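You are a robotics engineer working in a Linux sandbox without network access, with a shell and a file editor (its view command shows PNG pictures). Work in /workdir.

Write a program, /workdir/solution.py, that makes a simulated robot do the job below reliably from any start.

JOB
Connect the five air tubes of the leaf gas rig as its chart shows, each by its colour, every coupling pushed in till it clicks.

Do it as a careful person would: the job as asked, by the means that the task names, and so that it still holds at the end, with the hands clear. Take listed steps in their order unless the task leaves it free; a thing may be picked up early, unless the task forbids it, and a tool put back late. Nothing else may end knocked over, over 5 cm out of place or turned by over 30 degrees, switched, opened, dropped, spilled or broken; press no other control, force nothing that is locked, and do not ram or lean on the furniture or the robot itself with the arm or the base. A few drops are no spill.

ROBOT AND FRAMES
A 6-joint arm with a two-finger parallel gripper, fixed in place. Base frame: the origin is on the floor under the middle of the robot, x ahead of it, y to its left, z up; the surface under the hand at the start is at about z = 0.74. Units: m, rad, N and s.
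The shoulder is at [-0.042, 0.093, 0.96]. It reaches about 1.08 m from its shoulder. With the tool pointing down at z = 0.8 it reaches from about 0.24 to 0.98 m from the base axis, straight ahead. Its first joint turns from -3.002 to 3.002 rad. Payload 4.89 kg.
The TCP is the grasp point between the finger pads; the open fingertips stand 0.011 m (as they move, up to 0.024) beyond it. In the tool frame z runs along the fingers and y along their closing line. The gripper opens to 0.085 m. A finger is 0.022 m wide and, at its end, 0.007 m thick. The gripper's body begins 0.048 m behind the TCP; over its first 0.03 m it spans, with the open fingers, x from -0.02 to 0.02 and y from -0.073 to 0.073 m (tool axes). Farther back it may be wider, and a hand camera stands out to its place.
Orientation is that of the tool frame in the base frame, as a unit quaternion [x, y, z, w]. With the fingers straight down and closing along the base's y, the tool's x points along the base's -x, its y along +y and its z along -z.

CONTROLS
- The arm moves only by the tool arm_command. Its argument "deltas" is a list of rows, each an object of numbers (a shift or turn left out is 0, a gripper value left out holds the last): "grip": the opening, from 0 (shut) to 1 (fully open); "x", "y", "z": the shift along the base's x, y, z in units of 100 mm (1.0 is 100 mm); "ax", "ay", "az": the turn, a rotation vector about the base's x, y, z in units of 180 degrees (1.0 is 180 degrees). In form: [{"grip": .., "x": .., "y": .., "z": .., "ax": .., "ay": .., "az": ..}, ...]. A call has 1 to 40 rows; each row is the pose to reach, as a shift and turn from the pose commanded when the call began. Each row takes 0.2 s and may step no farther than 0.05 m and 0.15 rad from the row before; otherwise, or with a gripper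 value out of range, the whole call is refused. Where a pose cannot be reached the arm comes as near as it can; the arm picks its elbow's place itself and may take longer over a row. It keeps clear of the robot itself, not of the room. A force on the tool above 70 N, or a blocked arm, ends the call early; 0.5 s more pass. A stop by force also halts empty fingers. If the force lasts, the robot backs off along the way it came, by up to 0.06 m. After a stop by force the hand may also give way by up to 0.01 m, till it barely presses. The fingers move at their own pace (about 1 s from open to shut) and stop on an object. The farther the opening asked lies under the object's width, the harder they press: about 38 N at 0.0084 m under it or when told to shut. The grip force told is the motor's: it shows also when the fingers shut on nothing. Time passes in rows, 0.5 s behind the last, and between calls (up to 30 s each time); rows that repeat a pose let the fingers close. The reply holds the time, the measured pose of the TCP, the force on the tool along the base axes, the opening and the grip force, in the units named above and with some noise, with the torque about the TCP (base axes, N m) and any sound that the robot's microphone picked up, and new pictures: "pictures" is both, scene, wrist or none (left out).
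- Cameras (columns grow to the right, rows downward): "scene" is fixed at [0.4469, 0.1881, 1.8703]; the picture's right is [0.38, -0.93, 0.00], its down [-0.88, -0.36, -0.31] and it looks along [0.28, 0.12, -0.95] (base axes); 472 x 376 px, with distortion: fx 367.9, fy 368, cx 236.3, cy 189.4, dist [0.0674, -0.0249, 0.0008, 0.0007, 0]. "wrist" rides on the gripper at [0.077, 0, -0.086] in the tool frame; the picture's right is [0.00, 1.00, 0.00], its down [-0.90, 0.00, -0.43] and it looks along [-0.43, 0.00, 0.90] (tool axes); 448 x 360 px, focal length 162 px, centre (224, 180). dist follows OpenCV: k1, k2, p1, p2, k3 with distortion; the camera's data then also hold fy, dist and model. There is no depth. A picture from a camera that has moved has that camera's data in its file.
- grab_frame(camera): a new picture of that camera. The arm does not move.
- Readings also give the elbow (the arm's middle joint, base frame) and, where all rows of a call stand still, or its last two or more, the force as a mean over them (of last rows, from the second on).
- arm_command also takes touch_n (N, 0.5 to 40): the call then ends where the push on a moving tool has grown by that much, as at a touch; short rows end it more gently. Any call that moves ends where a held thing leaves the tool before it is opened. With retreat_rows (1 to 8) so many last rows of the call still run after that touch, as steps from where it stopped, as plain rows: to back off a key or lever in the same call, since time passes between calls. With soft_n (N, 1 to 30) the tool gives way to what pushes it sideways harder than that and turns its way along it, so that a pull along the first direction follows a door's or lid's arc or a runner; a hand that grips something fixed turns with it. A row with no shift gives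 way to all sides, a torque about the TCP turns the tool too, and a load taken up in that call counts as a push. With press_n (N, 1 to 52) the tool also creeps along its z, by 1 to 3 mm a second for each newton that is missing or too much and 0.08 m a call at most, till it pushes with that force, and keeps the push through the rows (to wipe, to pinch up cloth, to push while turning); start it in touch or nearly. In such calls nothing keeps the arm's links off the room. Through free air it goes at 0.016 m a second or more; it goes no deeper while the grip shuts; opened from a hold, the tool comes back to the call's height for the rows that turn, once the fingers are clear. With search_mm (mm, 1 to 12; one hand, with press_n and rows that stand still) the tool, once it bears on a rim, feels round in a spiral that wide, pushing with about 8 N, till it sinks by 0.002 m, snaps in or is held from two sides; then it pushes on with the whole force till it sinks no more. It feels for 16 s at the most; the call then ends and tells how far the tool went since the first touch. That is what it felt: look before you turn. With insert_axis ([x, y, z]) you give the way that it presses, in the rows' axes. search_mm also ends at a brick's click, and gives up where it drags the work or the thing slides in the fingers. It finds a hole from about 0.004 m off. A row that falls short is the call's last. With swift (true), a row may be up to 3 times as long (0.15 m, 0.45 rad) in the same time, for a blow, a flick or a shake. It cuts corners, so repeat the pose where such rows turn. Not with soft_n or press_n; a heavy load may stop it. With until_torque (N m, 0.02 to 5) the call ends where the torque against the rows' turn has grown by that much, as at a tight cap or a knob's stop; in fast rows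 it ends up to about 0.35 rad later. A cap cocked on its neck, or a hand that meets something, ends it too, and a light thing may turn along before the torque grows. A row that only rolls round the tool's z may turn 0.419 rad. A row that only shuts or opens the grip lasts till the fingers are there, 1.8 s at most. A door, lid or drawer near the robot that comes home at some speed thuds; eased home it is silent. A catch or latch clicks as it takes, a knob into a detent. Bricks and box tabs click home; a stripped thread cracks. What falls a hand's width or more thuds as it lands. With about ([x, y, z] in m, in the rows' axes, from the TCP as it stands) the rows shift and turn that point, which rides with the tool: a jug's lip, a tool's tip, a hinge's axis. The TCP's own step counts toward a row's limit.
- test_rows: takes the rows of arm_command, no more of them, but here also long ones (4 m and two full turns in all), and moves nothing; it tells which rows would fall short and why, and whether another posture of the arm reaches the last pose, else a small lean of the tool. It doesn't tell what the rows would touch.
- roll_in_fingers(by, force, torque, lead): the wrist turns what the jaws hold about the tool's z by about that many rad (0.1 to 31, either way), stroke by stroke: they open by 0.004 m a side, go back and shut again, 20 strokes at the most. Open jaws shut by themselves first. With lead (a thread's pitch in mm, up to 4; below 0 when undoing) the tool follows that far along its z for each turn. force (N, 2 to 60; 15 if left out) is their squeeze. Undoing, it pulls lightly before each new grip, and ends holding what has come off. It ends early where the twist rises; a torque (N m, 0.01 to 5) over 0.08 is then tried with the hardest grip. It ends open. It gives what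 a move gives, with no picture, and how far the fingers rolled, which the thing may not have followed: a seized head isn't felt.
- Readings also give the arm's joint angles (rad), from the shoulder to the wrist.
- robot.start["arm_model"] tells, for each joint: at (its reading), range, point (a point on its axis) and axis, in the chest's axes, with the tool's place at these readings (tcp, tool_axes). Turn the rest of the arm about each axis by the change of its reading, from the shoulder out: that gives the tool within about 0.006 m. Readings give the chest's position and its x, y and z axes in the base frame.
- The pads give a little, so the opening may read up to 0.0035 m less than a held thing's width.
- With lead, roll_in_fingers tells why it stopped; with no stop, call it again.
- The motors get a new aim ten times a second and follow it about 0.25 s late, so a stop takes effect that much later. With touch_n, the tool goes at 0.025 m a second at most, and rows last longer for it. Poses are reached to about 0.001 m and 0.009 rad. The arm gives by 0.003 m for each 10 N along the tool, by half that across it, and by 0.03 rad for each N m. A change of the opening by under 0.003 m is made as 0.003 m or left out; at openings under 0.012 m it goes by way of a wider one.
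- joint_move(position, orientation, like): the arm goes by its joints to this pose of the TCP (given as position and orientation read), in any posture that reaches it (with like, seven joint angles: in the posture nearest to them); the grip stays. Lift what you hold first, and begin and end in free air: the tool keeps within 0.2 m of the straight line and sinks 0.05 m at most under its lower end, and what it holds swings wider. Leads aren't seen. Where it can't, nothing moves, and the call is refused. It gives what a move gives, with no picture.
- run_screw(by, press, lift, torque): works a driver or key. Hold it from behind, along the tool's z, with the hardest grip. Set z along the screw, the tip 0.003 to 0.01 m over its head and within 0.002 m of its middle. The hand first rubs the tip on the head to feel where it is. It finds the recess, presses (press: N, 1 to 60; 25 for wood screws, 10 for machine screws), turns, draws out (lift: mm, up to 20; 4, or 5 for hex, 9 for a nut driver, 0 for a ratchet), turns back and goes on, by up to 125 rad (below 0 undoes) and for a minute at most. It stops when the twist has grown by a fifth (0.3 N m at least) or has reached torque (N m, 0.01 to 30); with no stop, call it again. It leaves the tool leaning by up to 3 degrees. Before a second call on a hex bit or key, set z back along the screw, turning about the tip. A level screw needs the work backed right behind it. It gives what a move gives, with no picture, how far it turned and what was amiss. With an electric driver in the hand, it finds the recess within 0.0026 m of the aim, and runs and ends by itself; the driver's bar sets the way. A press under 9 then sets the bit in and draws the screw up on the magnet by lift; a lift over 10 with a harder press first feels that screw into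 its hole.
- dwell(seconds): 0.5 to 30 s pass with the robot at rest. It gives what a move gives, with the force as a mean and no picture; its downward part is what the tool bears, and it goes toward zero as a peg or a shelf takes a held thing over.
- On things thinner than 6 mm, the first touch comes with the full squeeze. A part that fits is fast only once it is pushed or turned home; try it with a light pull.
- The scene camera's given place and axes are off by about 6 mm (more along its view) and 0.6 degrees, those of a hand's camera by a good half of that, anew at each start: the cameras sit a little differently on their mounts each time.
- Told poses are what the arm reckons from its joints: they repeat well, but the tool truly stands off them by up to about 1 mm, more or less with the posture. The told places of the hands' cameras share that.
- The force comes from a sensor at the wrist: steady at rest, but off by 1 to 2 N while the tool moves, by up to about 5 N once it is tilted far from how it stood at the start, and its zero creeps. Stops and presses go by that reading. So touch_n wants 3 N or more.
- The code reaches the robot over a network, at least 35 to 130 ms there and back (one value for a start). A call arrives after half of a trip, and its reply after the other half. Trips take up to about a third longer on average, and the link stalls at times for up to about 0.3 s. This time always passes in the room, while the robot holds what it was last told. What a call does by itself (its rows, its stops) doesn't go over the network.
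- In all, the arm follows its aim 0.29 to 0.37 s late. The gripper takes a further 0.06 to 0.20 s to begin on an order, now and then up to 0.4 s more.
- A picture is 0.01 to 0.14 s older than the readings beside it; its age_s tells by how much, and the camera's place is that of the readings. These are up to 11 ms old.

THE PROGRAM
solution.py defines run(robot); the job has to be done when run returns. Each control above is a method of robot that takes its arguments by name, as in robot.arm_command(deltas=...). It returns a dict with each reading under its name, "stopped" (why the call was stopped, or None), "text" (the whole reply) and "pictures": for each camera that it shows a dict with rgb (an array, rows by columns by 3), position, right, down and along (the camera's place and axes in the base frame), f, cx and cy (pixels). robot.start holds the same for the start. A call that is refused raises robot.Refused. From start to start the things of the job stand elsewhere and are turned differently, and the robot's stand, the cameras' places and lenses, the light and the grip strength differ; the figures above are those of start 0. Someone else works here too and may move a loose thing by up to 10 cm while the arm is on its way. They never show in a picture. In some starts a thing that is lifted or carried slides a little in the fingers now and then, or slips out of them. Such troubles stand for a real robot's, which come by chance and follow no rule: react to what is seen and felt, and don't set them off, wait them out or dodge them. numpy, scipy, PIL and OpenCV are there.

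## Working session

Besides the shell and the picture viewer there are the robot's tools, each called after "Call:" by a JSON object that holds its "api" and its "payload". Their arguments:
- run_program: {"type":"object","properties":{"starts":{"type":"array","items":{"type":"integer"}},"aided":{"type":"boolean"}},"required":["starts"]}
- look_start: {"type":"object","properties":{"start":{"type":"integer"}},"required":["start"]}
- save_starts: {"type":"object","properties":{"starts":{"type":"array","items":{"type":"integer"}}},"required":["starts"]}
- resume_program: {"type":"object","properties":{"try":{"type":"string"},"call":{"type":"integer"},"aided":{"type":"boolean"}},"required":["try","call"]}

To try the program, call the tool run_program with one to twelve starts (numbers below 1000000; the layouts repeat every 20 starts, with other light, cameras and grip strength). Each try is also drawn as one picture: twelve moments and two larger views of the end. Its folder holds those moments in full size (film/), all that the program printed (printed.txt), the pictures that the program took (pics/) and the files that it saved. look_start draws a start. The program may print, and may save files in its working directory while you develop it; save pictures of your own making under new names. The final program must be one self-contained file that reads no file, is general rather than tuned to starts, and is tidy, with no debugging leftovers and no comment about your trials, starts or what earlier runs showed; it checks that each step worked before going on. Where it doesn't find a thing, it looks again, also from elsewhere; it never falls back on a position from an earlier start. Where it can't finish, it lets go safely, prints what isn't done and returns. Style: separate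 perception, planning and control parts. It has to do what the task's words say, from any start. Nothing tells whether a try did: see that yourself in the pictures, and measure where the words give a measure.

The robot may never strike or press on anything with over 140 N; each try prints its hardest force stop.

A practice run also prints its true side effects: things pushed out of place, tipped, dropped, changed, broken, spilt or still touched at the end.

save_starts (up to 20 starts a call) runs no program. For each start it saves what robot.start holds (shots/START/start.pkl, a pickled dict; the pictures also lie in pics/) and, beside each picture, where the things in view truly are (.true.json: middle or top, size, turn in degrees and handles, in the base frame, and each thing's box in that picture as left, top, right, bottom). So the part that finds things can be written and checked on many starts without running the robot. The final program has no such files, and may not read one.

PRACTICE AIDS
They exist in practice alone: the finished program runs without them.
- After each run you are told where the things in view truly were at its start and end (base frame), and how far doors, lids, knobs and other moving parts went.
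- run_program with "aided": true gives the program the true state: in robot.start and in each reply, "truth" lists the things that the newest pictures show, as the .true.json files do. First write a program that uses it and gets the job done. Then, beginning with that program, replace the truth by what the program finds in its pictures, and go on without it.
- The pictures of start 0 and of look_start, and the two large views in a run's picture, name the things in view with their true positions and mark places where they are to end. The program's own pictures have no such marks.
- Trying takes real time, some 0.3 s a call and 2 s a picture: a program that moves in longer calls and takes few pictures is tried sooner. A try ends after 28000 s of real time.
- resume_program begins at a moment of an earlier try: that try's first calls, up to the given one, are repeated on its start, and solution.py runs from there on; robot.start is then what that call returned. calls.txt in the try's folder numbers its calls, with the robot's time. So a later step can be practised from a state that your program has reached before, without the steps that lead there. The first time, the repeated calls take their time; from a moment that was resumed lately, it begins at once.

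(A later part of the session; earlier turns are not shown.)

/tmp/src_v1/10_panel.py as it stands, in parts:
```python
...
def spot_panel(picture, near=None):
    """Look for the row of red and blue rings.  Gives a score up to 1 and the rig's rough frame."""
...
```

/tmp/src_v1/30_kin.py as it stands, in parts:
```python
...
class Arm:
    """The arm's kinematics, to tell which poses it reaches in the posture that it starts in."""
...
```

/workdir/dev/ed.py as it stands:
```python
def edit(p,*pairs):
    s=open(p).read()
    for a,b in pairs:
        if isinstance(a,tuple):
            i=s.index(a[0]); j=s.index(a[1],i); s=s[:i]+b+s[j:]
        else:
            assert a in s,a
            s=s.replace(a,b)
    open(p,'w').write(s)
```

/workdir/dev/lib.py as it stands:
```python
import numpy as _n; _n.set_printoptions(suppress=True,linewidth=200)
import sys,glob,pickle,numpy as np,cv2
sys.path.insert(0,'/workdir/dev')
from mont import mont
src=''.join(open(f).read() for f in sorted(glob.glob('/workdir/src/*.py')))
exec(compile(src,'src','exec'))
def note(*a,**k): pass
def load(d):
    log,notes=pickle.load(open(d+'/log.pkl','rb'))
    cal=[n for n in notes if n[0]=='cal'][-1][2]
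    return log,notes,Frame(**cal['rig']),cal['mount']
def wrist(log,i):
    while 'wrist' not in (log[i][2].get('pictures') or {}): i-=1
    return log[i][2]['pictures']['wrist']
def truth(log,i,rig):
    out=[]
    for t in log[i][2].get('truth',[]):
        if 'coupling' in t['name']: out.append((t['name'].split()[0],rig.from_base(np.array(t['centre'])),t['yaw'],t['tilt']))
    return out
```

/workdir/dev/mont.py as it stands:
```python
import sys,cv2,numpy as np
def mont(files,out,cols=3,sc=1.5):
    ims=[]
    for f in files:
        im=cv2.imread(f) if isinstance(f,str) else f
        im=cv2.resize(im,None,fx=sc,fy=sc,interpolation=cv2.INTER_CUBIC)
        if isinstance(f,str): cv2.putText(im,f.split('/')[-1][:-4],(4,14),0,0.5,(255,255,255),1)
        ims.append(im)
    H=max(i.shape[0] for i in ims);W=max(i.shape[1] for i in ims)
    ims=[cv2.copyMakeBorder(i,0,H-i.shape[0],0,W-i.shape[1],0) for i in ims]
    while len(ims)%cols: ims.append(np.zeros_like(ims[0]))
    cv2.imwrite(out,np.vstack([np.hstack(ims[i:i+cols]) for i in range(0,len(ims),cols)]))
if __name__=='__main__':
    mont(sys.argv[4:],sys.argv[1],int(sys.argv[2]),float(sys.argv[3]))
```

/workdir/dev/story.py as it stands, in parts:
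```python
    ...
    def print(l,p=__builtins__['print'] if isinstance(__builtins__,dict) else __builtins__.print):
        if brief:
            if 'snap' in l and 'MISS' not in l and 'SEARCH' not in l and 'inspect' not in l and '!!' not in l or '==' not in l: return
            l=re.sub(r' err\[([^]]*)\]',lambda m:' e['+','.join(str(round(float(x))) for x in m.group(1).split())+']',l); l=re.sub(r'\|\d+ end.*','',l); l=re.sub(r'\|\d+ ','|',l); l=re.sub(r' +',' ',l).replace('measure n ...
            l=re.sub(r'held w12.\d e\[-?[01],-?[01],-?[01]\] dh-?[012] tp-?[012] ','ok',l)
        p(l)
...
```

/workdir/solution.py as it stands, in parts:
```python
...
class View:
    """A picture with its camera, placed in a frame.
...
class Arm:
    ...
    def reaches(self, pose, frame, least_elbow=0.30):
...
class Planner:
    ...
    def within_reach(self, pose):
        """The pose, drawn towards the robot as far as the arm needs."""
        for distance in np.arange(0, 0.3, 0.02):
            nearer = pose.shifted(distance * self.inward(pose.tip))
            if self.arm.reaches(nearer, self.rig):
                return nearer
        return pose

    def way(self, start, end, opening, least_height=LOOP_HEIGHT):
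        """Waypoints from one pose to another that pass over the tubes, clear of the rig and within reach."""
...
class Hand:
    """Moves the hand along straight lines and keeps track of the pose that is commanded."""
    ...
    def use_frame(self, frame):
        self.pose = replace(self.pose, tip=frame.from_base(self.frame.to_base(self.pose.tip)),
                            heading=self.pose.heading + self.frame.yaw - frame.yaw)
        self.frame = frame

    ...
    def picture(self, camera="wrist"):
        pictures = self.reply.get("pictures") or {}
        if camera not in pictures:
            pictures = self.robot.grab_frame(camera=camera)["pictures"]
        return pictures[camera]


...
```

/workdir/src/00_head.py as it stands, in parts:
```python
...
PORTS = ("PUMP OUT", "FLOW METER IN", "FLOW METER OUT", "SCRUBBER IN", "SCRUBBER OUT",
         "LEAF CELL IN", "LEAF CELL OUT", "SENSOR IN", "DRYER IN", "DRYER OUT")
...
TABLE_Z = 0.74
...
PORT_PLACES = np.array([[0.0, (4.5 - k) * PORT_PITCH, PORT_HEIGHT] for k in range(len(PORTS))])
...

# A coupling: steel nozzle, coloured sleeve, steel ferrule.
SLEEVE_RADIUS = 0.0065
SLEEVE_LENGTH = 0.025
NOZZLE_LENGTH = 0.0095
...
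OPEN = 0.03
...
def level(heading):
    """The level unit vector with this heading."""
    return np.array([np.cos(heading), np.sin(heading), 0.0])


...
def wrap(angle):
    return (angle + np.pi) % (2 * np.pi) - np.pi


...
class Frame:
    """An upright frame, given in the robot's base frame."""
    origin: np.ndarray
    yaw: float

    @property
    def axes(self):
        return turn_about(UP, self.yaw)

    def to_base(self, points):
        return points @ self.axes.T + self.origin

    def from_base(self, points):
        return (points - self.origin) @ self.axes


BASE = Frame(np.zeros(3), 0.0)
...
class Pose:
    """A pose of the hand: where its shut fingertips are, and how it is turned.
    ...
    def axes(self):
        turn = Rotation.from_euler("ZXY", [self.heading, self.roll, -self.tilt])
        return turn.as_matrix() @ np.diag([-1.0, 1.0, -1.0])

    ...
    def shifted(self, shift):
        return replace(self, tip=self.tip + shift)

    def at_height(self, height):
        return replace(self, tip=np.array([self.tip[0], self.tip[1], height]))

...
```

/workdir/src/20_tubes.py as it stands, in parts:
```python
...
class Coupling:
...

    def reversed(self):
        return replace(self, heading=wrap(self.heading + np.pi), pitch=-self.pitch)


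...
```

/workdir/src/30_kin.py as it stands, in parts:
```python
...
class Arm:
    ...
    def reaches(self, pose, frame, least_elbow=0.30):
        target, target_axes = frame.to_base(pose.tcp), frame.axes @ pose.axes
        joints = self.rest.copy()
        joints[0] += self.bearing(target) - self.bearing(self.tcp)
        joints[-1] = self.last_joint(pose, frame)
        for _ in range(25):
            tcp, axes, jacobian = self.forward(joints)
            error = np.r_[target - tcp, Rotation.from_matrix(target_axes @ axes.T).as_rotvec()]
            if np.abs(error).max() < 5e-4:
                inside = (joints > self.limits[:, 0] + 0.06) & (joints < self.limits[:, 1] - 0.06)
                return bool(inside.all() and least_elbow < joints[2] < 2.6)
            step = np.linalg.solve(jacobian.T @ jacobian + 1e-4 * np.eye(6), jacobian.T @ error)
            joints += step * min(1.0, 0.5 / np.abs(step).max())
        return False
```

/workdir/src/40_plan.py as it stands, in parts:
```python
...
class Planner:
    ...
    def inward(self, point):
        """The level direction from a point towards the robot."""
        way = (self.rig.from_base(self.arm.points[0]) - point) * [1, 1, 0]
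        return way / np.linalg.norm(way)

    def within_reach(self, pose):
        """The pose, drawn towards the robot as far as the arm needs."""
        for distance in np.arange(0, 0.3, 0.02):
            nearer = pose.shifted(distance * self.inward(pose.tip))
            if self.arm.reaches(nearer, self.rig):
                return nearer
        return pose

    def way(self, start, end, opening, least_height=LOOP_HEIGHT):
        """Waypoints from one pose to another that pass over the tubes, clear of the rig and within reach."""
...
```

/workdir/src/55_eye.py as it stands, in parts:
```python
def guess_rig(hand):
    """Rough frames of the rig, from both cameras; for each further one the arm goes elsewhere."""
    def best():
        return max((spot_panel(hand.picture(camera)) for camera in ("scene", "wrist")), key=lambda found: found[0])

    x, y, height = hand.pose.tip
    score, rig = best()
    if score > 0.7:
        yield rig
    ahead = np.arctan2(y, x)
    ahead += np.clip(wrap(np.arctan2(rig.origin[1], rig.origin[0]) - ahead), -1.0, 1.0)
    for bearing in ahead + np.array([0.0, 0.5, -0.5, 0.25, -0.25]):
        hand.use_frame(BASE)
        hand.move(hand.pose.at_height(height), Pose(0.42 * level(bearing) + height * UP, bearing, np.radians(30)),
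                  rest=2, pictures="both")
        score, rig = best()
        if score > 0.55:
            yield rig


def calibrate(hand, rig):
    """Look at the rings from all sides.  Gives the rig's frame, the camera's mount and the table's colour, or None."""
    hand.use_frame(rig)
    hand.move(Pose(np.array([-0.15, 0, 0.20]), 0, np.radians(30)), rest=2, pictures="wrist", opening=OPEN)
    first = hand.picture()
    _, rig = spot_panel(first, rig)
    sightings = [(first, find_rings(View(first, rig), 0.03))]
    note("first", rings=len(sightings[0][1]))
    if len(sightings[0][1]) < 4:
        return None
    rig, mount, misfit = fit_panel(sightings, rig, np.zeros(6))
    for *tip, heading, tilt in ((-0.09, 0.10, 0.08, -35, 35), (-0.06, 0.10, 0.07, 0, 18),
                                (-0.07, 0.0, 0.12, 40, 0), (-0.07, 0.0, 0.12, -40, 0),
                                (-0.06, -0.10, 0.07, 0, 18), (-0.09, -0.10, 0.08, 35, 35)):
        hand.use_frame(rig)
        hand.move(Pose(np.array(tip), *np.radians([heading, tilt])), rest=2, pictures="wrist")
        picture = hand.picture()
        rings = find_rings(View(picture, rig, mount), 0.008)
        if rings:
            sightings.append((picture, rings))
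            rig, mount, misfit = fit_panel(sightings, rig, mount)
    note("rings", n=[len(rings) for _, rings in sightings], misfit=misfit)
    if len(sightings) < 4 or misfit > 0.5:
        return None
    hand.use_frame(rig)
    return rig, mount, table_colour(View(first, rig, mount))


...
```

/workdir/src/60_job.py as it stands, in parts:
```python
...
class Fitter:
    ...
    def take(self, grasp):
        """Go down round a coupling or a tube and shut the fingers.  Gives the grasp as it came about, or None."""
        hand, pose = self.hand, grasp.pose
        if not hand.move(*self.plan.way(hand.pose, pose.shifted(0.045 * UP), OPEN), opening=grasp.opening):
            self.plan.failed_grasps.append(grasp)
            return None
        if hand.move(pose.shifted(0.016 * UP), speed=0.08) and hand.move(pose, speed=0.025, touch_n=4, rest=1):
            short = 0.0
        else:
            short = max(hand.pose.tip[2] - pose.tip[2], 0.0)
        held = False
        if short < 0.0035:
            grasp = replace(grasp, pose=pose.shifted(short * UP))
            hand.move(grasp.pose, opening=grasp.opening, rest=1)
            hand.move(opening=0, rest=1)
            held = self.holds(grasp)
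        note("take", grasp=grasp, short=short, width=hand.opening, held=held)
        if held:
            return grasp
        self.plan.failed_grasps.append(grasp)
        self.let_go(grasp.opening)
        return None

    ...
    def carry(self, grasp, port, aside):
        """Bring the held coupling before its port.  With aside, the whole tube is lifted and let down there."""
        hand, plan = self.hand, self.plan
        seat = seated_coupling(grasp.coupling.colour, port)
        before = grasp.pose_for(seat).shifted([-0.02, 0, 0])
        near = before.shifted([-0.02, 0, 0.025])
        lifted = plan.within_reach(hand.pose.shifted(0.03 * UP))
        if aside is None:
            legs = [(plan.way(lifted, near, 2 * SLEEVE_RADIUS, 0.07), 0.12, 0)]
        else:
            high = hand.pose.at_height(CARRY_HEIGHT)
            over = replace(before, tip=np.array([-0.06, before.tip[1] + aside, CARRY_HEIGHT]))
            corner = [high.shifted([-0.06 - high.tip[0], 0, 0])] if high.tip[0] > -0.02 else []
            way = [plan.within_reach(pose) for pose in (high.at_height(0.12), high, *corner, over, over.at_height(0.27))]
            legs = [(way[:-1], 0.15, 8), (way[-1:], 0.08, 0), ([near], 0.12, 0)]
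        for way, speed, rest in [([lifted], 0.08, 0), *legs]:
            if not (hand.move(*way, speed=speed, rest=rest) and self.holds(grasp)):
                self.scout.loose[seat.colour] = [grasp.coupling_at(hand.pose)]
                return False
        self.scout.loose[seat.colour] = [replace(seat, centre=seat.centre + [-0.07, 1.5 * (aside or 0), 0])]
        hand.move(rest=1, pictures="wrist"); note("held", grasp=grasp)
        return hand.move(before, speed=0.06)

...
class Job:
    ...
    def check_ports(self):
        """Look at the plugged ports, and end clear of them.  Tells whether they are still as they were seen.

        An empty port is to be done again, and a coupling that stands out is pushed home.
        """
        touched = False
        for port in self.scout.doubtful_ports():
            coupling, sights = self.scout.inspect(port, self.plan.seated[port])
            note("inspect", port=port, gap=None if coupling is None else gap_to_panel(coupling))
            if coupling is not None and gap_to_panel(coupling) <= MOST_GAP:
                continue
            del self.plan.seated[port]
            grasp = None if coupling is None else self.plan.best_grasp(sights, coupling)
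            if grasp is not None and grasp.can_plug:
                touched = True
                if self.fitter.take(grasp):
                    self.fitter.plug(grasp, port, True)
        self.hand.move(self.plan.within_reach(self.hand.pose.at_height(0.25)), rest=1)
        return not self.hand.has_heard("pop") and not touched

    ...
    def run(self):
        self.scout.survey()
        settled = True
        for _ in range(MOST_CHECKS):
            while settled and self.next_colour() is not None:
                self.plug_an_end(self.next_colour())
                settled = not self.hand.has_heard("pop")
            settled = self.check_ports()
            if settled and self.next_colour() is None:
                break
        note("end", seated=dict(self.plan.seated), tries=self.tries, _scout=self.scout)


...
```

```bash
cd /workdir && cat > /tmp/r.py <<'EOF'
import sys; sys.path.insert(0,'dev')
from lib import *
from multiprocessing import Pool
def f(d):
    log,notes,rig,mount=load(d); r=log[0][2]; s=d[5:].ljust(14)+' r%.2f b%5.2f h%.2f j2%5.2f '%(np.hypot(*r['position'][:2]),np.arctan2(r['position'][1],r['position'][0]),r['position'][2],r['joint angles'][1])
    for c in ('scene','wrist'):
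        sc,g=spot_panel(r['pictures'][c]); ok=np.linalg.norm(g.origin-rig.origin)<0.06 and abs(wrap(g.yaw-rig.yaw))<0.15
        s+=' %s%.2f'%('+' if ok else '-',sc)
    return s+' rig r%.2f b%.2f'%(np.hypot(*rig.origin[:2]),np.arctan2(rig.origin[1],rig.origin[0]))
with Pool(8) as p: print('\n'.join(p.map(f,sorted(glob.glob('runs/01[035]*')+glob.glob('runs/02[06]*')))))
EOF
OMP_NUM_THREADS=1 python3 /tmp/r.py
```

```text
010_start11    r0.45 b 0.93 h1.12 j2-0.23  +0.94 +0.86 rig r0.73 b0.65
010_start12    r0.43 b 0.56 h1.12 j2-0.32  +0.96 +0.81 rig r0.78 b0.66
010_start15    r0.58 b 0.95 h1.06 j2 0.11  +0.59 +0.51 rig r0.75 b0.52
010_start18    r0.53 b 0.26 h1.11 j2-0.09  +0.95 +0.83 rig r0.67 b0.71
010_start19    r0.59 b 0.37 h1.06 j2 0.09  +0.75 +0.74 rig r0.67 b0.71
010_start2     r0.60 b 0.05 h1.09 j2 0.08  +0.97 +0.62 rig r0.83 b0.66
010_start3     r0.44 b-0.16 h1.06 j2-0.31  +0.95 +0.61 rig r0.83 b0.61
010_start37    r0.56 b-0.17 h1.12 j2-0.02  +0.55 +0.80 rig r0.65 b0.47
010_start6     r0.57 b 0.52 h1.10 j2 0.04  +0.96 +0.85 rig r0.76 b0.45
010_start8     r0.56 b 0.97 h1.14 j2 0.05  +0.91 -0.49 rig r0.74 b0.58
013_start1053  r0.60 b 0.44 h1.09 j2 0.10  +0.95 +0.80 rig r0.73 b0.65
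013_start1154  r0.64 b 0.87 h1.10 j2 0.23  +0.73 +0.51 rig r0.72 b0.72
013_start1259  r0.62 b 0.88 h1.07 j2 0.19  +0.83 -0.46 rig r0.67 b0.71
013_start140   r0.58 b 0.45 h1.15 j2 0.04  +0.93 +0.74 rig r0.81 b0.47
013_start241   r0.50 b-0.17 h1.06 j2-0.15  +0.97 +0.56 rig r0.78 b0.66
013_start343   r0.49 b 1.16 h1.06 j2-0.08  +0.72 +0.60 rig r0.83 b0.61
013_start444   r0.52 b 0.15 h1.08 j2-0.11  +0.96 +0.78 rig r0.84 b0.55
013_start546   r0.61 b-0.34 h1.14 j2 0.10  +0.96 +0.73 rig r0.76 b0.45
013_start647   r0.52 b-0.04 h1.15 j2-0.13  +0.97 +0.80 rig r0.78 b0.66
013_start749   r0.47 b 1.15 h1.15 j2-0.16  +0.97 +0.66 rig r0.68 b0.64
013_start850   r0.47 b 1.11 h1.14 j2-0.16  +0.95 +0.69 rig r0.78 b0.59
013_start952   r0.56 b 1.33 h1.14 j2 0.10  +0.95 +0.70 rig r0.78 b0.66
015_start1305  r0.56 b 0.20 h1.05 j2 0.01  +0.73 +0.81 rig r0.75 b0.51
015_start1408  r0.57 b 0.17 h1.13 j2-0.01  +0.64 +0.78 rig r0.74 b0.58
015_start1511  r0.62 b 0.60 h1.08 j2 0.16  +0.96 +0.70 rig r0.73 b0.65
015_start1615  r0.64 b 1.15 h1.06 j2 0.29  +0.94 -0.36 rig r0.75 b0.51
015_start1716  r0.56 b 1.11 h1.12 j2 0.07  +0.92 -0.55 rig r0.74 b0.58
015_start1817  r0.53 b 0.01 h1.14 j2-0.10  +0.90 +0.76 rig r0.65 b0.47
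015_start1918  r0.55 b 0.64 h1.09 j2-0.02  +0.67 +0.64 rig r0.67 b0.71
015_start2019  r0.48 b 0.73 h1.14 j2-0.18  +0.91 +0.64 rig r0.67 b0.71
015_start2100  r0.58 b 1.02 h1.13 j2 0.11  +0.96 +0.46 rig r0.81 b0.47
015_start2203  r0.59 b 0.68 h1.05 j2 0.10  +0.96 +0.93 rig r0.83 b0.60
015_start2307  r0.62 b 0.25 h1.06 j2 0.15  +0.97 +0.81 rig r0.78 b0.66
015_start2406  r0.52 b 1.06 h1.13 j2-0.04  +0.96 +0.50 rig r0.76 b0.45
020_start2501  r0.61 b-0.12 h1.12 j2 0.09  +0.95 +0.58 rig r0.78 b0.66
020_start2602  r0.54 b 1.02 h1.12 j2 0.01  +0.91 +0.78 rig r0.83 b0.66
020_start2704  r0.55 b-0.12 h1.08 j2-0.03  +0.90 +0.77 rig r0.84 b0.55
020_start2809  r0.56 b-0.08 h1.15 j2-0.02  +0.89 +0.78 rig r0.68 b0.64
020_start2910  r0.61 b 0.22 h1.05 j2 0.13  +0.94 +0.92 rig r0.79 b0.59
020_start3012  r0.57 b-0.03 h1.10 j2 0.00  +0.95 +0.62 rig r0.78 b0.66
020_start3113  r0.48 b 0.45 h1.09 j2-0.21  +0.60 +0.91 rig r0.73 b0.65
020_start3214  r0.56 b-0.12 h1.09 j2-0.02  +0.81 -0.45 rig r0.72 b0.72
020_start3306  r0.49 b 0.58 h1.09 j2-0.17  +0.94 +0.79 rig r0.76 b0.45
020_start3419  r0.46 b 1.37 h1.12 j2-0.13  +0.80 -0.70 rig r0.67 b0.71
026_start3500  r0.55 b-0.02 h1.12 j2-0.05  +0.92 +0.78 rig r0.81 b0.47
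026_start3503  r0.51 b 1.18 h1.05 j2-0.01  +0.81 +0.76 rig r0.83 b0.61
026_start3505  r0.49 b 0.88 h1.10 j2-0.14  +0.94 +0.64 rig r0.75 b0.51
026_start3507  r0.44 b 1.40 h1.05 j2-0.17  +0.97 +0.84 rig r0.78 b0.66
026_start3508  r0.55 b 0.79 h1.13 j2 0.01  +0.93 +0.65 rig r0.74 b0.58
026_start3511  r0.63 b 0.51 h1.12 j2 0.16  +0.96 +0.65 rig r0.73 b0.65
026_start3515  r0.56 b-0.27 h1.12 j2-0.02  +0.96 +0.73 rig r0.75 b0.52
026_start3516  r0.56 b-0.09 h1.06 j2-0.00  +0.94 +0.62 rig r0.74 b0.58
026_start3517  r0.53 b-0.04 h1.14 j2-0.09  +0.89 +0.94 rig r0.65 b0.47
026_start3518  r0.47 b 1.34 h1.11 j2-0.12  +0.60 +0.64 rig r0.67 b0.71
```

```bash
cd /workdir && cat > /tmp/e2.py <<'EOF'
import sys; sys.path.insert(0,'dev')
from ed import edit
edit('src/55_eye.py',
 (('def guess_rig(hand):','def calibrate('),
'''def bearing_of(point):
    return np.arctan2(point[1], point[0])


def guess_rig(hand):
    """Rough frames of the rig, each borne out by a look from above.  For further ones the arm goes elsewhere."""
    def look_from(place, heading):
        hand.use_frame(BASE)
        over = Pose(np.r_[place[:2], TABLE_Z + SAFE_HEIGHT], heading)
        hand.move(hand.pose.at_height(max(hand.pose.tip[2], over.tip[2])), over, replace(over, tilt=np.radians(15)),
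                  rest=2, pictures="both")

    def faces_robot(rig):
        return 0.5 < np.linalg.norm(rig.origin[:2]) < 1.05 and abs(wrap(rig.yaw - bearing_of(rig.origin))) < 1.2

    scene = View(hand.picture("scene"))
    ahead = bearing_of(scene.position + scene.axes[:, 2] * (TABLE_Z - scene.position[2]) / scene.axes[2, 2])
    for bearing in [None, *(ahead + np.array([0.0, 0.5, -0.4, 0.25, 0.8]))]:
        if bearing is not None:
            look_from(0.58 * level(bearing), bearing)
        for score, rig in [spot_panel(hand.picture(camera)) for camera in ("scene", "wrist")]:
            if score > 0.45 and faces_robot(rig):
                look_from(rig.to_base(np.array([-0.1, 0, 0])), rig.yaw)
                score, rig = spot_panel(hand.picture(), rig)
                note("above", score=score)
                if score > 0.5:
                    yield rig


'''),
 ('''    if len(sightings) < 4 or misfit > 0.5:
''','''    seen = {port for _, rings in sightings for port in rings}
    if len(sightings) < 4 or misfit > 0.5 or not {0, len(PORTS) - 1} <= seen:
'''))
edit('src/00_head.py',
 ('''
# A coupling: steel nozzle''','''SAFE_HEIGHT = 0.30  # above all that stands on the table

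# A coupling: steel nozzle'''))
edit('src/30_kin.py',
 ('''                return bool(inside.all() and least_elbow < joints[2] < 2.6)''',
  '''                clear_of_body = joints[1] > -0.2 and joints[2] < 2.6
                return bool(inside.all() and clear_of_body and joints[2] > least_elbow)'''))
edit('src/20_tubes.py',
 ('''    def reversed(self):''','''    @property
    def sticks_in_panel(self):
        nozzle = self.centre + (SLEEVE_LENGTH / 2 + NOZZLE_LENGTH) * self.axis
        return bool(nozzle[0] > 0 and np.linalg.norm(nozzle - PORT_PLACES, axis=1).min() < 0.015)

    def reversed(self):'''))
edit('src/60_job.py',
 ('''        if held:
            return grasp
''','''        if held:
            if grasp.coupling is not None and grasp.coupling.sticks_in_panel:
                hand.move(hand.pose.shifted([-NOZZLE_LENGTH - 0.005, 0, 0]), speed=0.03)
            return grasp
'''),
 ('''        self.hand.move(self.plan.within_reach(self.hand.pose.at_height(0.25)), rest=1)
''','''        parked = self.plan.within_reach(Pose(np.array([-0.05, 0.0, 0.25])))
        self.hand.move(*self.plan.way(self.hand.pose, parked, OPEN), rest=1)
'''),
 ('''        hand.move(rest=1, pictures="wrist"); note("held", grasp=grasp)
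''',''),
 (''', tries=self.tries, _scout=self.scout)''',''', tries=self.tries)'''))
EOF
python3 /tmp/e2.py; cat src/*.py > solution.py; cat >> solution.py <<'EOF'
def note(tag,**k): print(tag,k if tag!='rings' else (k['n'],round(k['misfit'],2)),end='; ')
def run(robot):
    arm=Arm(robot.start); hand=Hand(robot,arm)
    mv=hand.move
    def move(*a,**k):
        ok=mv(*a,**k)
        if not ok: print('STOP',hand.reply['text'][-400:])
        return ok
    hand.move=move
    g=guess_rig(hand)
    rig=next(g); print(calibrate(hand,rig) is not None)
    for i,rig2 in enumerate(g): print(round(np.linalg.norm(rig2.origin-rig.origin)*1000),end=' | ')
EOF
```

```text
(no output)
```

Call:
{"api": "run_program", "payload": {"starts": [3518,3419,15,37], "aided": true}}

```text
start 3518: the program ran to its end; ended at 82 s after 22 calls; force stops 0; side effects: none; picture: runs/028_start3518/film.png
truly, at the start (base frame, m): red tube middle [0.775, 0.175, 0.743]; red coupling middle [0.795, 0.268, 0.746], turned -29.0 degrees; red coupling middle [0.842, 0.242, 0.746], turned -29.0 degrees; yellow tube middle [0.213, 0.519, 0.743]; yellow coupling middle [0.217, 0.614, 0.746], turned -19.0 degrees; yellow coupling middle [0.268, 0.596, 0.746], turned -19.0 degrees; green tube middle [0.692, 0.008, 0.743]; green coupling middle [0.706, 0.102, 0.746], turned -25.0 degrees; green coupling middle [0.755, 0.079, 0.746], turned -25.0 degrees; blue tube middle [0.152, 0.666, 0.743]; blue coupling middle [0.226, 0.726, 0.746], turned -67.0 degrees; blue coupling middle [0.247, 0.676, 0.746], turned -67.0 degrees; purple tube middle [0.551, 0.331, 0.743]; purple coupling middle [0.457, 0.322, 0.746], turned 80.0 degrees; purple coupling middle [0.467, 0.375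, 0.746], turned 80.0 degrees
truly, at the end (base frame, m): red tube middle [0.775, 0.175, 0.743]; red coupling middle [0.795, 0.268, 0.746], turned -29.0 degrees; red coupling middle [0.842, 0.242, 0.746], turned -29.0 degrees; yellow tube middle [0.213, 0.519, 0.743]; yellow coupling middle [0.217, 0.614, 0.746], turned -19.0 degrees; yellow coupling middle [0.268, 0.596, 0.746], turned -19.0 degrees; green tube middle [0.692, 0.008, 0.743]; green coupling middle [0.706, 0.102, 0.746], turned -25.0 degrees; green coupling middle [0.755, 0.079, 0.746], turned -25.0 degrees; blue tube middle [0.152, 0.666, 0.743]; blue coupling middle [0.226, 0.726, 0.746], turned -67.0 degrees; blue coupling middle [0.247, 0.676, 0.746], turned -67.0 degrees; purple tube middle [0.551, 0.331, 0.743]; purple coupling middle [0.457, 0.322, 0.746], turned 80.0 degrees; purple coupling middle [0.467, 0.375, 0.746], turned 80.0 degrees; tube chart middle [0.701, 0.653, 0.873], turned -38.0 degrees
above {'score': np.float32(0.7783862)}; first {'rings': 7}; rings ([7, 9, 7, 6, 6, 7, 7], np.float64(0.07)); True
above {'score': np.float32(0.73981994)}; 0 | above {'score': np.float32(0.76298594)}; 0 | above {'score': np.float32(0.7523243)}; 0 | above {'score': np.float32(0.77255064)}; 0 | above {'score': np.float32(0.72240514)}; 0 | above {'score': np.float32(0.76991045)}; 0 | above {'score': np.float32(0.72804224)}; 0 | above {'score': np.float32(0.76019084)}; 0 | above {'score': np.float32(0.7827307)}; 0 |

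start 3419: the program ran to its end; ended at 82 s after 21 calls; force stops 0; side effects: none; picture: runs/028_start3419/film.png
truly, at the start (base frame, m): red tube middle [0.559, 0.18, 0.743]; red coupling middle [0.605, 0.262, 0.746], turned -46.0 degrees; red coupling middle [0.643, 0.224, 0.746], turned -46.0 degrees; yellow tube middle [0.208, 0.471, 0.743]; yellow coupling middle [0.192, 0.564, 0.746], turned -6.0 degrees; yellow coupling middle [0.245, 0.558, 0.746], turned -6.0 degrees; green tube middle [0.847, 0.136, 0.743]; green coupling middle [0.869, 0.229, 0.746], turned -30.0 degrees; green coupling middle [0.916, 0.202, 0.746], turned -30.0 degrees; blue tube middle [0.317, 0.651, 0.743]; blue coupling middle [0.355, 0.738, 0.746], turned -40.0 degrees; purple tube middle [0.565, 0.291, 0.743]; purple coupling middle [0.507, 0.356, 0.746], turned 25.0 degrees; purple coupling middle [0.555, 0.378, 0.746], turned 26.0 degrees
truly, at the end (base frame, m): red tube middle [0.559, 0.18, 0.743]; red coupling middle [0.605, 0.262, 0.746], turned -46.0 degrees; red coupling middle [0.643, 0.224, 0.746], turned -46.0 degrees; yellow tube middle [0.208, 0.471, 0.743]; yellow coupling middle [0.192, 0.564, 0.746], turned -6.0 degrees; yellow coupling middle [0.245, 0.558, 0.746], turned -6.0 degrees; green tube middle [0.847, 0.136, 0.743]; green coupling middle [0.869, 0.229, 0.746], turned -30.0 degrees; green coupling middle [0.916, 0.202, 0.746], turned -30.0 degrees; blue tube middle [0.317, 0.651, 0.743]; blue coupling middle [0.355, 0.738, 0.746], turned -40.0 degrees; blue coupling middle [0.397, 0.704, 0.746], turned -40.0 degrees; purple tube middle [0.565, 0.291, 0.743]; purple coupling middle [0.507, 0.356, 0.746], turned 25.0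 degrees; purple coupling middle [0.555, 0.378, 0.746], turned 26.0 degrees; tube chart middle [0.75, 0.569, 0.873], turned -42.0 degrees
above {'score': np.float32(0.84880084)}; first {'rings': 8}; rings ([8, 7, 6, 6, 6, 7, 8], np.float64(0.06)); True
above {'score': np.float32(0.8360562)}; 0 | above {'score': np.float32(0.8478209)}; 0 | above {'score': np.float32(0.85532856)}; 0 | above {'score': np.float32(0.83774745)}; 0 | above {'score': np.float32(0.85956955)}; 0 | above {'score': np.float32(0.85064626)}; 0 | above {'score': np.float32(0.856868)}; 0 | above {'score': np.float32(0.85383147)}; 0 |

start 15: the program ran to its end; ended at 87 s after 23 calls; force stops 0; side effects: none; picture: runs/028_start15/film.png
truly, at the start (base frame, m): red tube middle [0.849, 0.113, 0.743]; red coupling middle [0.888, 0.199, 0.746], turned -40.0 degrees; red coupling middle [0.929, 0.164, 0.746], turned -40.0 degrees; yellow tube middle [0.374, 0.457, 0.743]; yellow coupling middle [0.42, 0.539, 0.746], turned -46.0 degrees; yellow coupling middle [0.458, 0.5, 0.746], turned -46.0 degrees; green tube middle [0.795, -0.015, 0.743]; green coupling middle [0.869, 0.045, 0.746], turned -68.0 degrees; green coupling middle [0.89, -0.005, 0.746], turned -68.0 degrees; blue tube middle [0.357, 0.749, 0.743]; blue coupling middle [0.444, 0.787, 0.746], turned -83.0 degrees; blue coupling middle [0.451, 0.733, 0.746], turned -83.0 degrees; purple tube middle [0.628, 0.214, 0.743]; purple coupling middle [0.539, 0.247, 0.746], turned 53.0 degrees; purple coupling middle [0.571, 0.29, 0.746], turned 53.0 degrees
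truly, at the end (base frame, m): red tube middle [0.849, 0.113, 0.743]; red coupling middle [0.888, 0.199, 0.746], turned -40.0 degrees; red coupling middle [0.929, 0.164, 0.746], turned -40.0 degrees; yellow tube middle [0.374, 0.457, 0.743]; yellow coupling middle [0.42, 0.539, 0.746], turned -46.0 degrees; yellow coupling middle [0.458, 0.5, 0.746], turned -46.0 degrees; green tube middle [0.795, -0.015, 0.743]; green coupling middle [0.869, 0.045, 0.746], turned -68.0 degrees; green coupling middle [0.89, -0.005, 0.746], turned -68.0 degrees; blue tube middle [0.357, 0.749, 0.743]; blue coupling middle [0.444, 0.787, 0.746], turned -83.0 degrees; blue coupling middle [0.451, 0.733, 0.746], turned -83.0 degrees; purple tube middle [0.628, 0.214, 0.743]; purple coupling middle [0.539, 0.247, 0.746], turned 53.0 degrees; purple coupling middle [0.571, 0.29, 0.746], turned 53.0 degrees
above {'score': np.float32(0.7415054)}; first {'rings': 8}; rings ([8, 8, 7, 6, 6, 7, 7], np.float64(0.06)); True
above {'score': np.float32(0.73637456)}; 5 | above {'score': np.float32(0.71090114)}; 5 | above {'score': np.float32(0.7184559)}; 5 | above {'score': np.float32(0.77377826)}; 0 | above {'score': np.float32(0.7420174)}; 5 | above {'score': np.float32(0.6753493)}; 5 | above {'score': np.float32(0.7298992)}; 5 | above {'score': np.float32(0.79462814)}; 0 | above {'score': np.float32(0.7293984)}; 5 | above {'score': np.float32(0.77910733)}; 0 |

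start 37: the program ran to its end; ended at 81 s after 21 calls; force stops 0; side effects: none; picture: runs/028_start37/film.png
truly, at the start (base frame, m): red tube middle [0.697, 0.038, 0.743]; red coupling middle [0.775, 0.089, 0.746], turned -74.0 degrees; red coupling middle [0.792, 0.038, 0.746], turned -73.0 degrees; yellow tube middle [0.31, 0.398, 0.743]; yellow coupling middle [0.339, 0.488, 0.746], turned -34.0 degrees; yellow coupling middle [0.384, 0.458, 0.746], turned -34.0 degrees; green tube middle [0.85, -0.086, 0.743]; green coupling middle [0.879, 0.005, 0.746], turned -34.0 degrees; green coupling middle [0.923, -0.026, 0.746], turned -34.0 degrees; blue tube middle [0.255, 0.477, 0.743]; blue coupling middle [0.262, 0.572, 0.746], turned -21.0 degrees; blue coupling middle [0.313, 0.553, 0.746], turned -20.0 degrees; purple tube middle [0.607, 0.012, 0.743]; purple coupling middle [0.568, 0.097, 0.746], turned 10.0 degrees; purple coupling middle [0.62, 0.106, 0.746], turned 5.0 degrees
truly, at the end (base frame, m): red tube middle [0.697, 0.038, 0.743]; red coupling middle [0.775, 0.089, 0.746], turned -74.0 degrees; red coupling middle [0.792, 0.038, 0.746], turned -73.0 degrees; yellow tube middle [0.31, 0.398, 0.743]; yellow coupling middle [0.339, 0.488, 0.746], turned -34.0 degrees; yellow coupling middle [0.384, 0.458, 0.746], turned -34.0 degrees; green tube middle [0.85, -0.086, 0.743]; green coupling middle [0.879, 0.005, 0.746], turned -34.0 degrees; green coupling middle [0.923, -0.026, 0.746], turned -34.0 degrees; blue tube middle [0.255, 0.477, 0.743]; blue coupling middle [0.262, 0.572, 0.746], turned -21.0 degrees; blue coupling middle [0.313, 0.553, 0.746], turned -20.0 degrees; purple tube middle [0.607, 0.012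, 0.743]; purple coupling middle [0.568, 0.097, 0.746], turned 10.0 degrees; purple coupling middle [0.62, 0.106, 0.746], turned 5.0 degrees
above {'score': np.float32(0.863433)}; first {'rings': 10}; rings ([10, 7, 6, 6, 6, 7, 8], np.float64(0.04)); True
above {'score': np.float32(0.86256725)}; 0 | above {'score': np.float32(0.85654134)}; 0 | above {'score': np.float32(0.84494483)}; 0 | above {'score': np.float32(0.87719834)}; 0 | above {'score': np.float32(0.86703736)}; 0 | above {'score': np.float32(0.8667254)}; 0 | above {'score': np.float32(0.87595963)}; 0 | above {'score': np.float32(0.84377587)}; 0 |
```

```bash
cd /workdir && cat > /tmp/e3.py <<'EOF'
import sys; sys.path.insert(0,'dev')
from ed import edit
edit('src/40_plan.py',
 (('        """The pose, drawn towards the robot as far as the arm needs."""','        return pose\n\n    def way'),
'''        """The pose, moved towards the robot or away from it as far as the arm needs."""
        far = np.linalg.norm(self.rig.to_base(pose.tip)[:2]) > 0.6
        for distance in np.arange(0, 0.3, 0.02) if far else np.arange(0, -0.12, -0.02):
            moved = pose.shifted(distance * self.inward(pose.tip))
            if self.arm.reaches(moved, self.rig):
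                return moved
'''))
EOF
python3 /tmp/e3.py
cat > dev/final.py <<'EOF'
# builds the tidy solution.py from src/, without the development notes
import glob,re
s=''.join(open(f).read() for f in sorted(glob.glob('/workdir/src/*.py')))
out=[l for l in s.split('\n') if not re.match(r'\s*(note\(|trail\b)',l)]
s='\n'.join(out).rstrip('\n')+'\n'
assert 'note(' not in s and 'truth' not in s and 'trail ' not in s
open('/workdir/solution.py','w').write(s)
for i,l in enumerate(s.split('\n')):
    if len(l)>120: print(i+1,len(l),l)
EOF
python3 dev/final.py; python3 -m pyflakes solution.py; python3 -m pycodestyle --max-line-length=120 solution.py 2>&1 | head; wc solution.py
python3 - <<'EOF'
import ast,re
s=open('/workdir/solution.py').read(); t=ast.parse(s)
names=set()
for n in ast.walk(t):
    if isinstance(n,(ast.FunctionDef,ast.ClassDef)): names.add(n.name)
    if isinstance(n,ast.Name) and isinstance(n.ctx,ast.Store): names.add(n.id)
    if isinstance(n,ast.alias): names.add(n.name)
print([n for n in names if len(re.findall(r'\b'+n+r'\b',s))<2])
# locals that are stored and never read
for f in ast.walk(t):
    if isinstance(f,ast.FunctionDef):
        st={n.id for n in ast.walk(f) if isinstance(n,ast.Name) and isinstance(n.ctx,ast.Store)}|{a.arg for a in f.args.args}
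        ld={n.id for n in ast.walk(f) if isinstance(n,ast.Name) and isinstance(n.ctx,ast.Load)}
        if st-ld-{'_','self'}: print(f.name,st-ld)
EOF
```

```text
1183 121             way = [plan.within_reach(pose) for pose in (high.at_height(0.12), high, *corner, over, over.at_height(0.27))]
1243 121         hand.move(plan.within_reach(low.pose.at_height(0.12).shifted([0.02, 0, 0])), speed=0.1, rest=2, pictures="wrist")
python3.13: No module named pycodestyle
 1350  7993 68791 solution.py
['numpy']
python3.13: No module named pyflakes
```

```bash
cd /workdir && cat > /tmp/e4.py <<'EOF'
import sys; sys.path.insert(0,'dev')
from ed import edit
edit('src/60_job.py',
 ('''            way = [plan.within_reach(pose) for pose in (high.at_height(0.12), high, *corner, over, over.at_height(0.27))]
''','''            way = [high.at_height(0.12), high, *corner, over, over.at_height(0.27)]
            way = [plan.within_reach(pose) for pose in way]
'''),
 ('''        hand.move(plan.within_reach(low.pose.at_height(0.12).shifted([0.02, 0, 0])), speed=0.1, rest=2, pictures="wrist")
''','''        lookout = plan.within_reach(low.pose.at_height(0.12).shifted([0.02, 0, 0]))
        hand.move(lookout, speed=0.1, rest=2, pictures="wrist")
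'''),
 ('''        """Go down round a coupling or a tube and shut the fingers.  Gives the grasp as it came about, or None."""
''','''        """Go down round a coupling or a tube, shut the fingers, and draw it out if it sticks in a port.

        Gives the grasp as it came about, or None.
        """
'''))
EOF
python3 /tmp/e4.py; python3 dev/final.py; cp solution.py /tmp/sol_029.py; sed -n '/^CARRY_HEIGHT/,$p' solution.py | sed -n '1,50p;205,280p'
```

```text
CARRY_HEIGHT = 0.33
TRIES_IN_A_ROUND = 6  # for one tube, before the others get their turn
MOST_ROUNDS = 3
MOST_CHECKS = 12
GIVE = np.array([0.0004, 0.00015, 0.0003])  # m that a push moves on for each N that it is off, along and across
# Where to try the nozzle, to the left and up, as long as it meets the panel's face.
PROBES = ((0, 0), (0, 0.0025), (0, -0.0025), (0, 0.005), (0.0025, 0), (-0.0025, 0), (0, -0.005))
# A coupling clicks only when in line with its port: the pitches (degrees) and pushes (N) to try.
ROCKING = ((0, 21), (-3, 21), (-6, 21), (-9, 21), (-4, 21), (2, 21), (5, 21), (8, 21), (0, 26))


class Fitter:
    """Takes, carries and plugs couplings, and checks each step by grip, force and sound."""

    def __init__(self, hand, plan, scout):
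        self.hand, self.plan, self.scout = hand, plan, scout

    def holds(self, grasp):
        width, slack = (2 * TUBE_RADIUS, 0.003) if grasp.coupling is None else (2 * SLEEVE_RADIUS, 0.0012)
        return abs(self.hand.opening + 0.0003 - width) < slack

    def take(self, grasp):
        """Go down round a coupling or a tube, shut the fingers, and draw it out if it sticks in a port.

        Gives the grasp as it came about, or None.
        """
        hand, pose = self.hand, grasp.pose
        if not hand.move(*self.plan.way(hand.pose, pose.shifted(0.045 * UP), OPEN), opening=grasp.opening):
            self.plan.failed_grasps.append(grasp)
            return None
        if hand.move(pose.shifted(0.016 * UP), speed=0.08) and hand.move(pose, speed=0.025, touch_n=4, rest=1):
            short = 0.0
        else:
            short = max(hand.pose.tip[2] - pose.tip[2], 0.0)
        held = False
        if short < 0.0035:
            grasp = replace(grasp, pose=pose.shifted(short * UP))
            hand.move(grasp.pose, opening=grasp.opening, rest=1)
            hand.move(opening=0, rest=1)
            held = self.holds(grasp)
        if held:
            if grasp.coupling is not None and grasp.coupling.sticks_in_panel:
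                hand.move(hand.pose.shifted([-NOZZLE_LENGTH - 0.005, 0, 0]), speed=0.03)
            return grasp
        self.plan.failed_grasps.append(grasp)
        self.let_go(grasp.opening)
        return None

    def let_go(self, opening=OPEN):
        """Open the fingers, and draw them up and back."""
            if fitter.make_way(grasp, coupling):
                return

    def check_ports(self):
        """Look at the plugged ports, and end clear of them.  Tells whether they are still as they were seen.

        An empty port is to be done again, and a coupling that stands out is pushed home.
        """
        touched = False
        for port in self.scout.doubtful_ports():
            coupling, sights = self.scout.inspect(port, self.plan.seated[port])
            if coupling is not None and gap_to_panel(coupling) <= MOST_GAP:
                continue
            del self.plan.seated[port]
            grasp = None if coupling is None else self.plan.best_grasp(sights, coupling)
            if grasp is not None and grasp.can_plug:
                touched = True
                if self.fitter.take(grasp):
                    self.fitter.plug(grasp, port, True)
        parked = self.plan.within_reach(Pose(np.array([-0.05, 0.0, 0.25])))
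        self.hand.move(*self.plan.way(self.hand.pose, parked, OPEN), rest=1)
        return not self.hand.has_heard("pop") and not touched

    def next_colour(self):
        """The tube to work on, or None when there is nothing more to try."""
        rounds = {colour: self.tries[colour] // TRIES_IN_A_ROUND for colour in COLOURS
                  if len(self.plan.ports_taken(colour)) < 2}
        present = min(rounds.values(), default=MOST_ROUNDS)
        if present >= MOST_ROUNDS:
            return None
        return self.plan.next_tube([colour for colour in rounds if rounds[colour] == present], self.scout.loose)

    def run(self):
        self.scout.survey()
        settled = True
        for _ in range(MOST_CHECKS):
            while settled and self.next_colour() is not None:
                self.plug_an_end(self.next_colour())
                settled = not self.hand.has_heard("pop")
            settled = self.check_ports()
            if settled and self.next_colour() is None:
                break


def run(robot):
    arm = Arm(robot.start)
    hand = Hand(robot, arm)
    seated = {}
    try:
        calibration = next(filter(None, (calibrate(hand, rig) for rig in guess_rig(hand))), None)
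        if calibration is None:
            print("The rig's panel was not found.")
        else:
            Job(hand, Planner(arm, calibration[0], robot.start["pictures"]["wrist"], seated), calibration).run()
    except robot.Refused as refusal:
        print(f"Stopped, as a move was refused: {refusal}")
        hand.withdraw()
    missing = [f"{colour} to {PORTS[port]}" for colour in COLOURS for port in PORTS_OF[colour] if port not in seated]
    print("Not connected: " + ", ".join(missing) if missing else "All five tubes are connected.")
```

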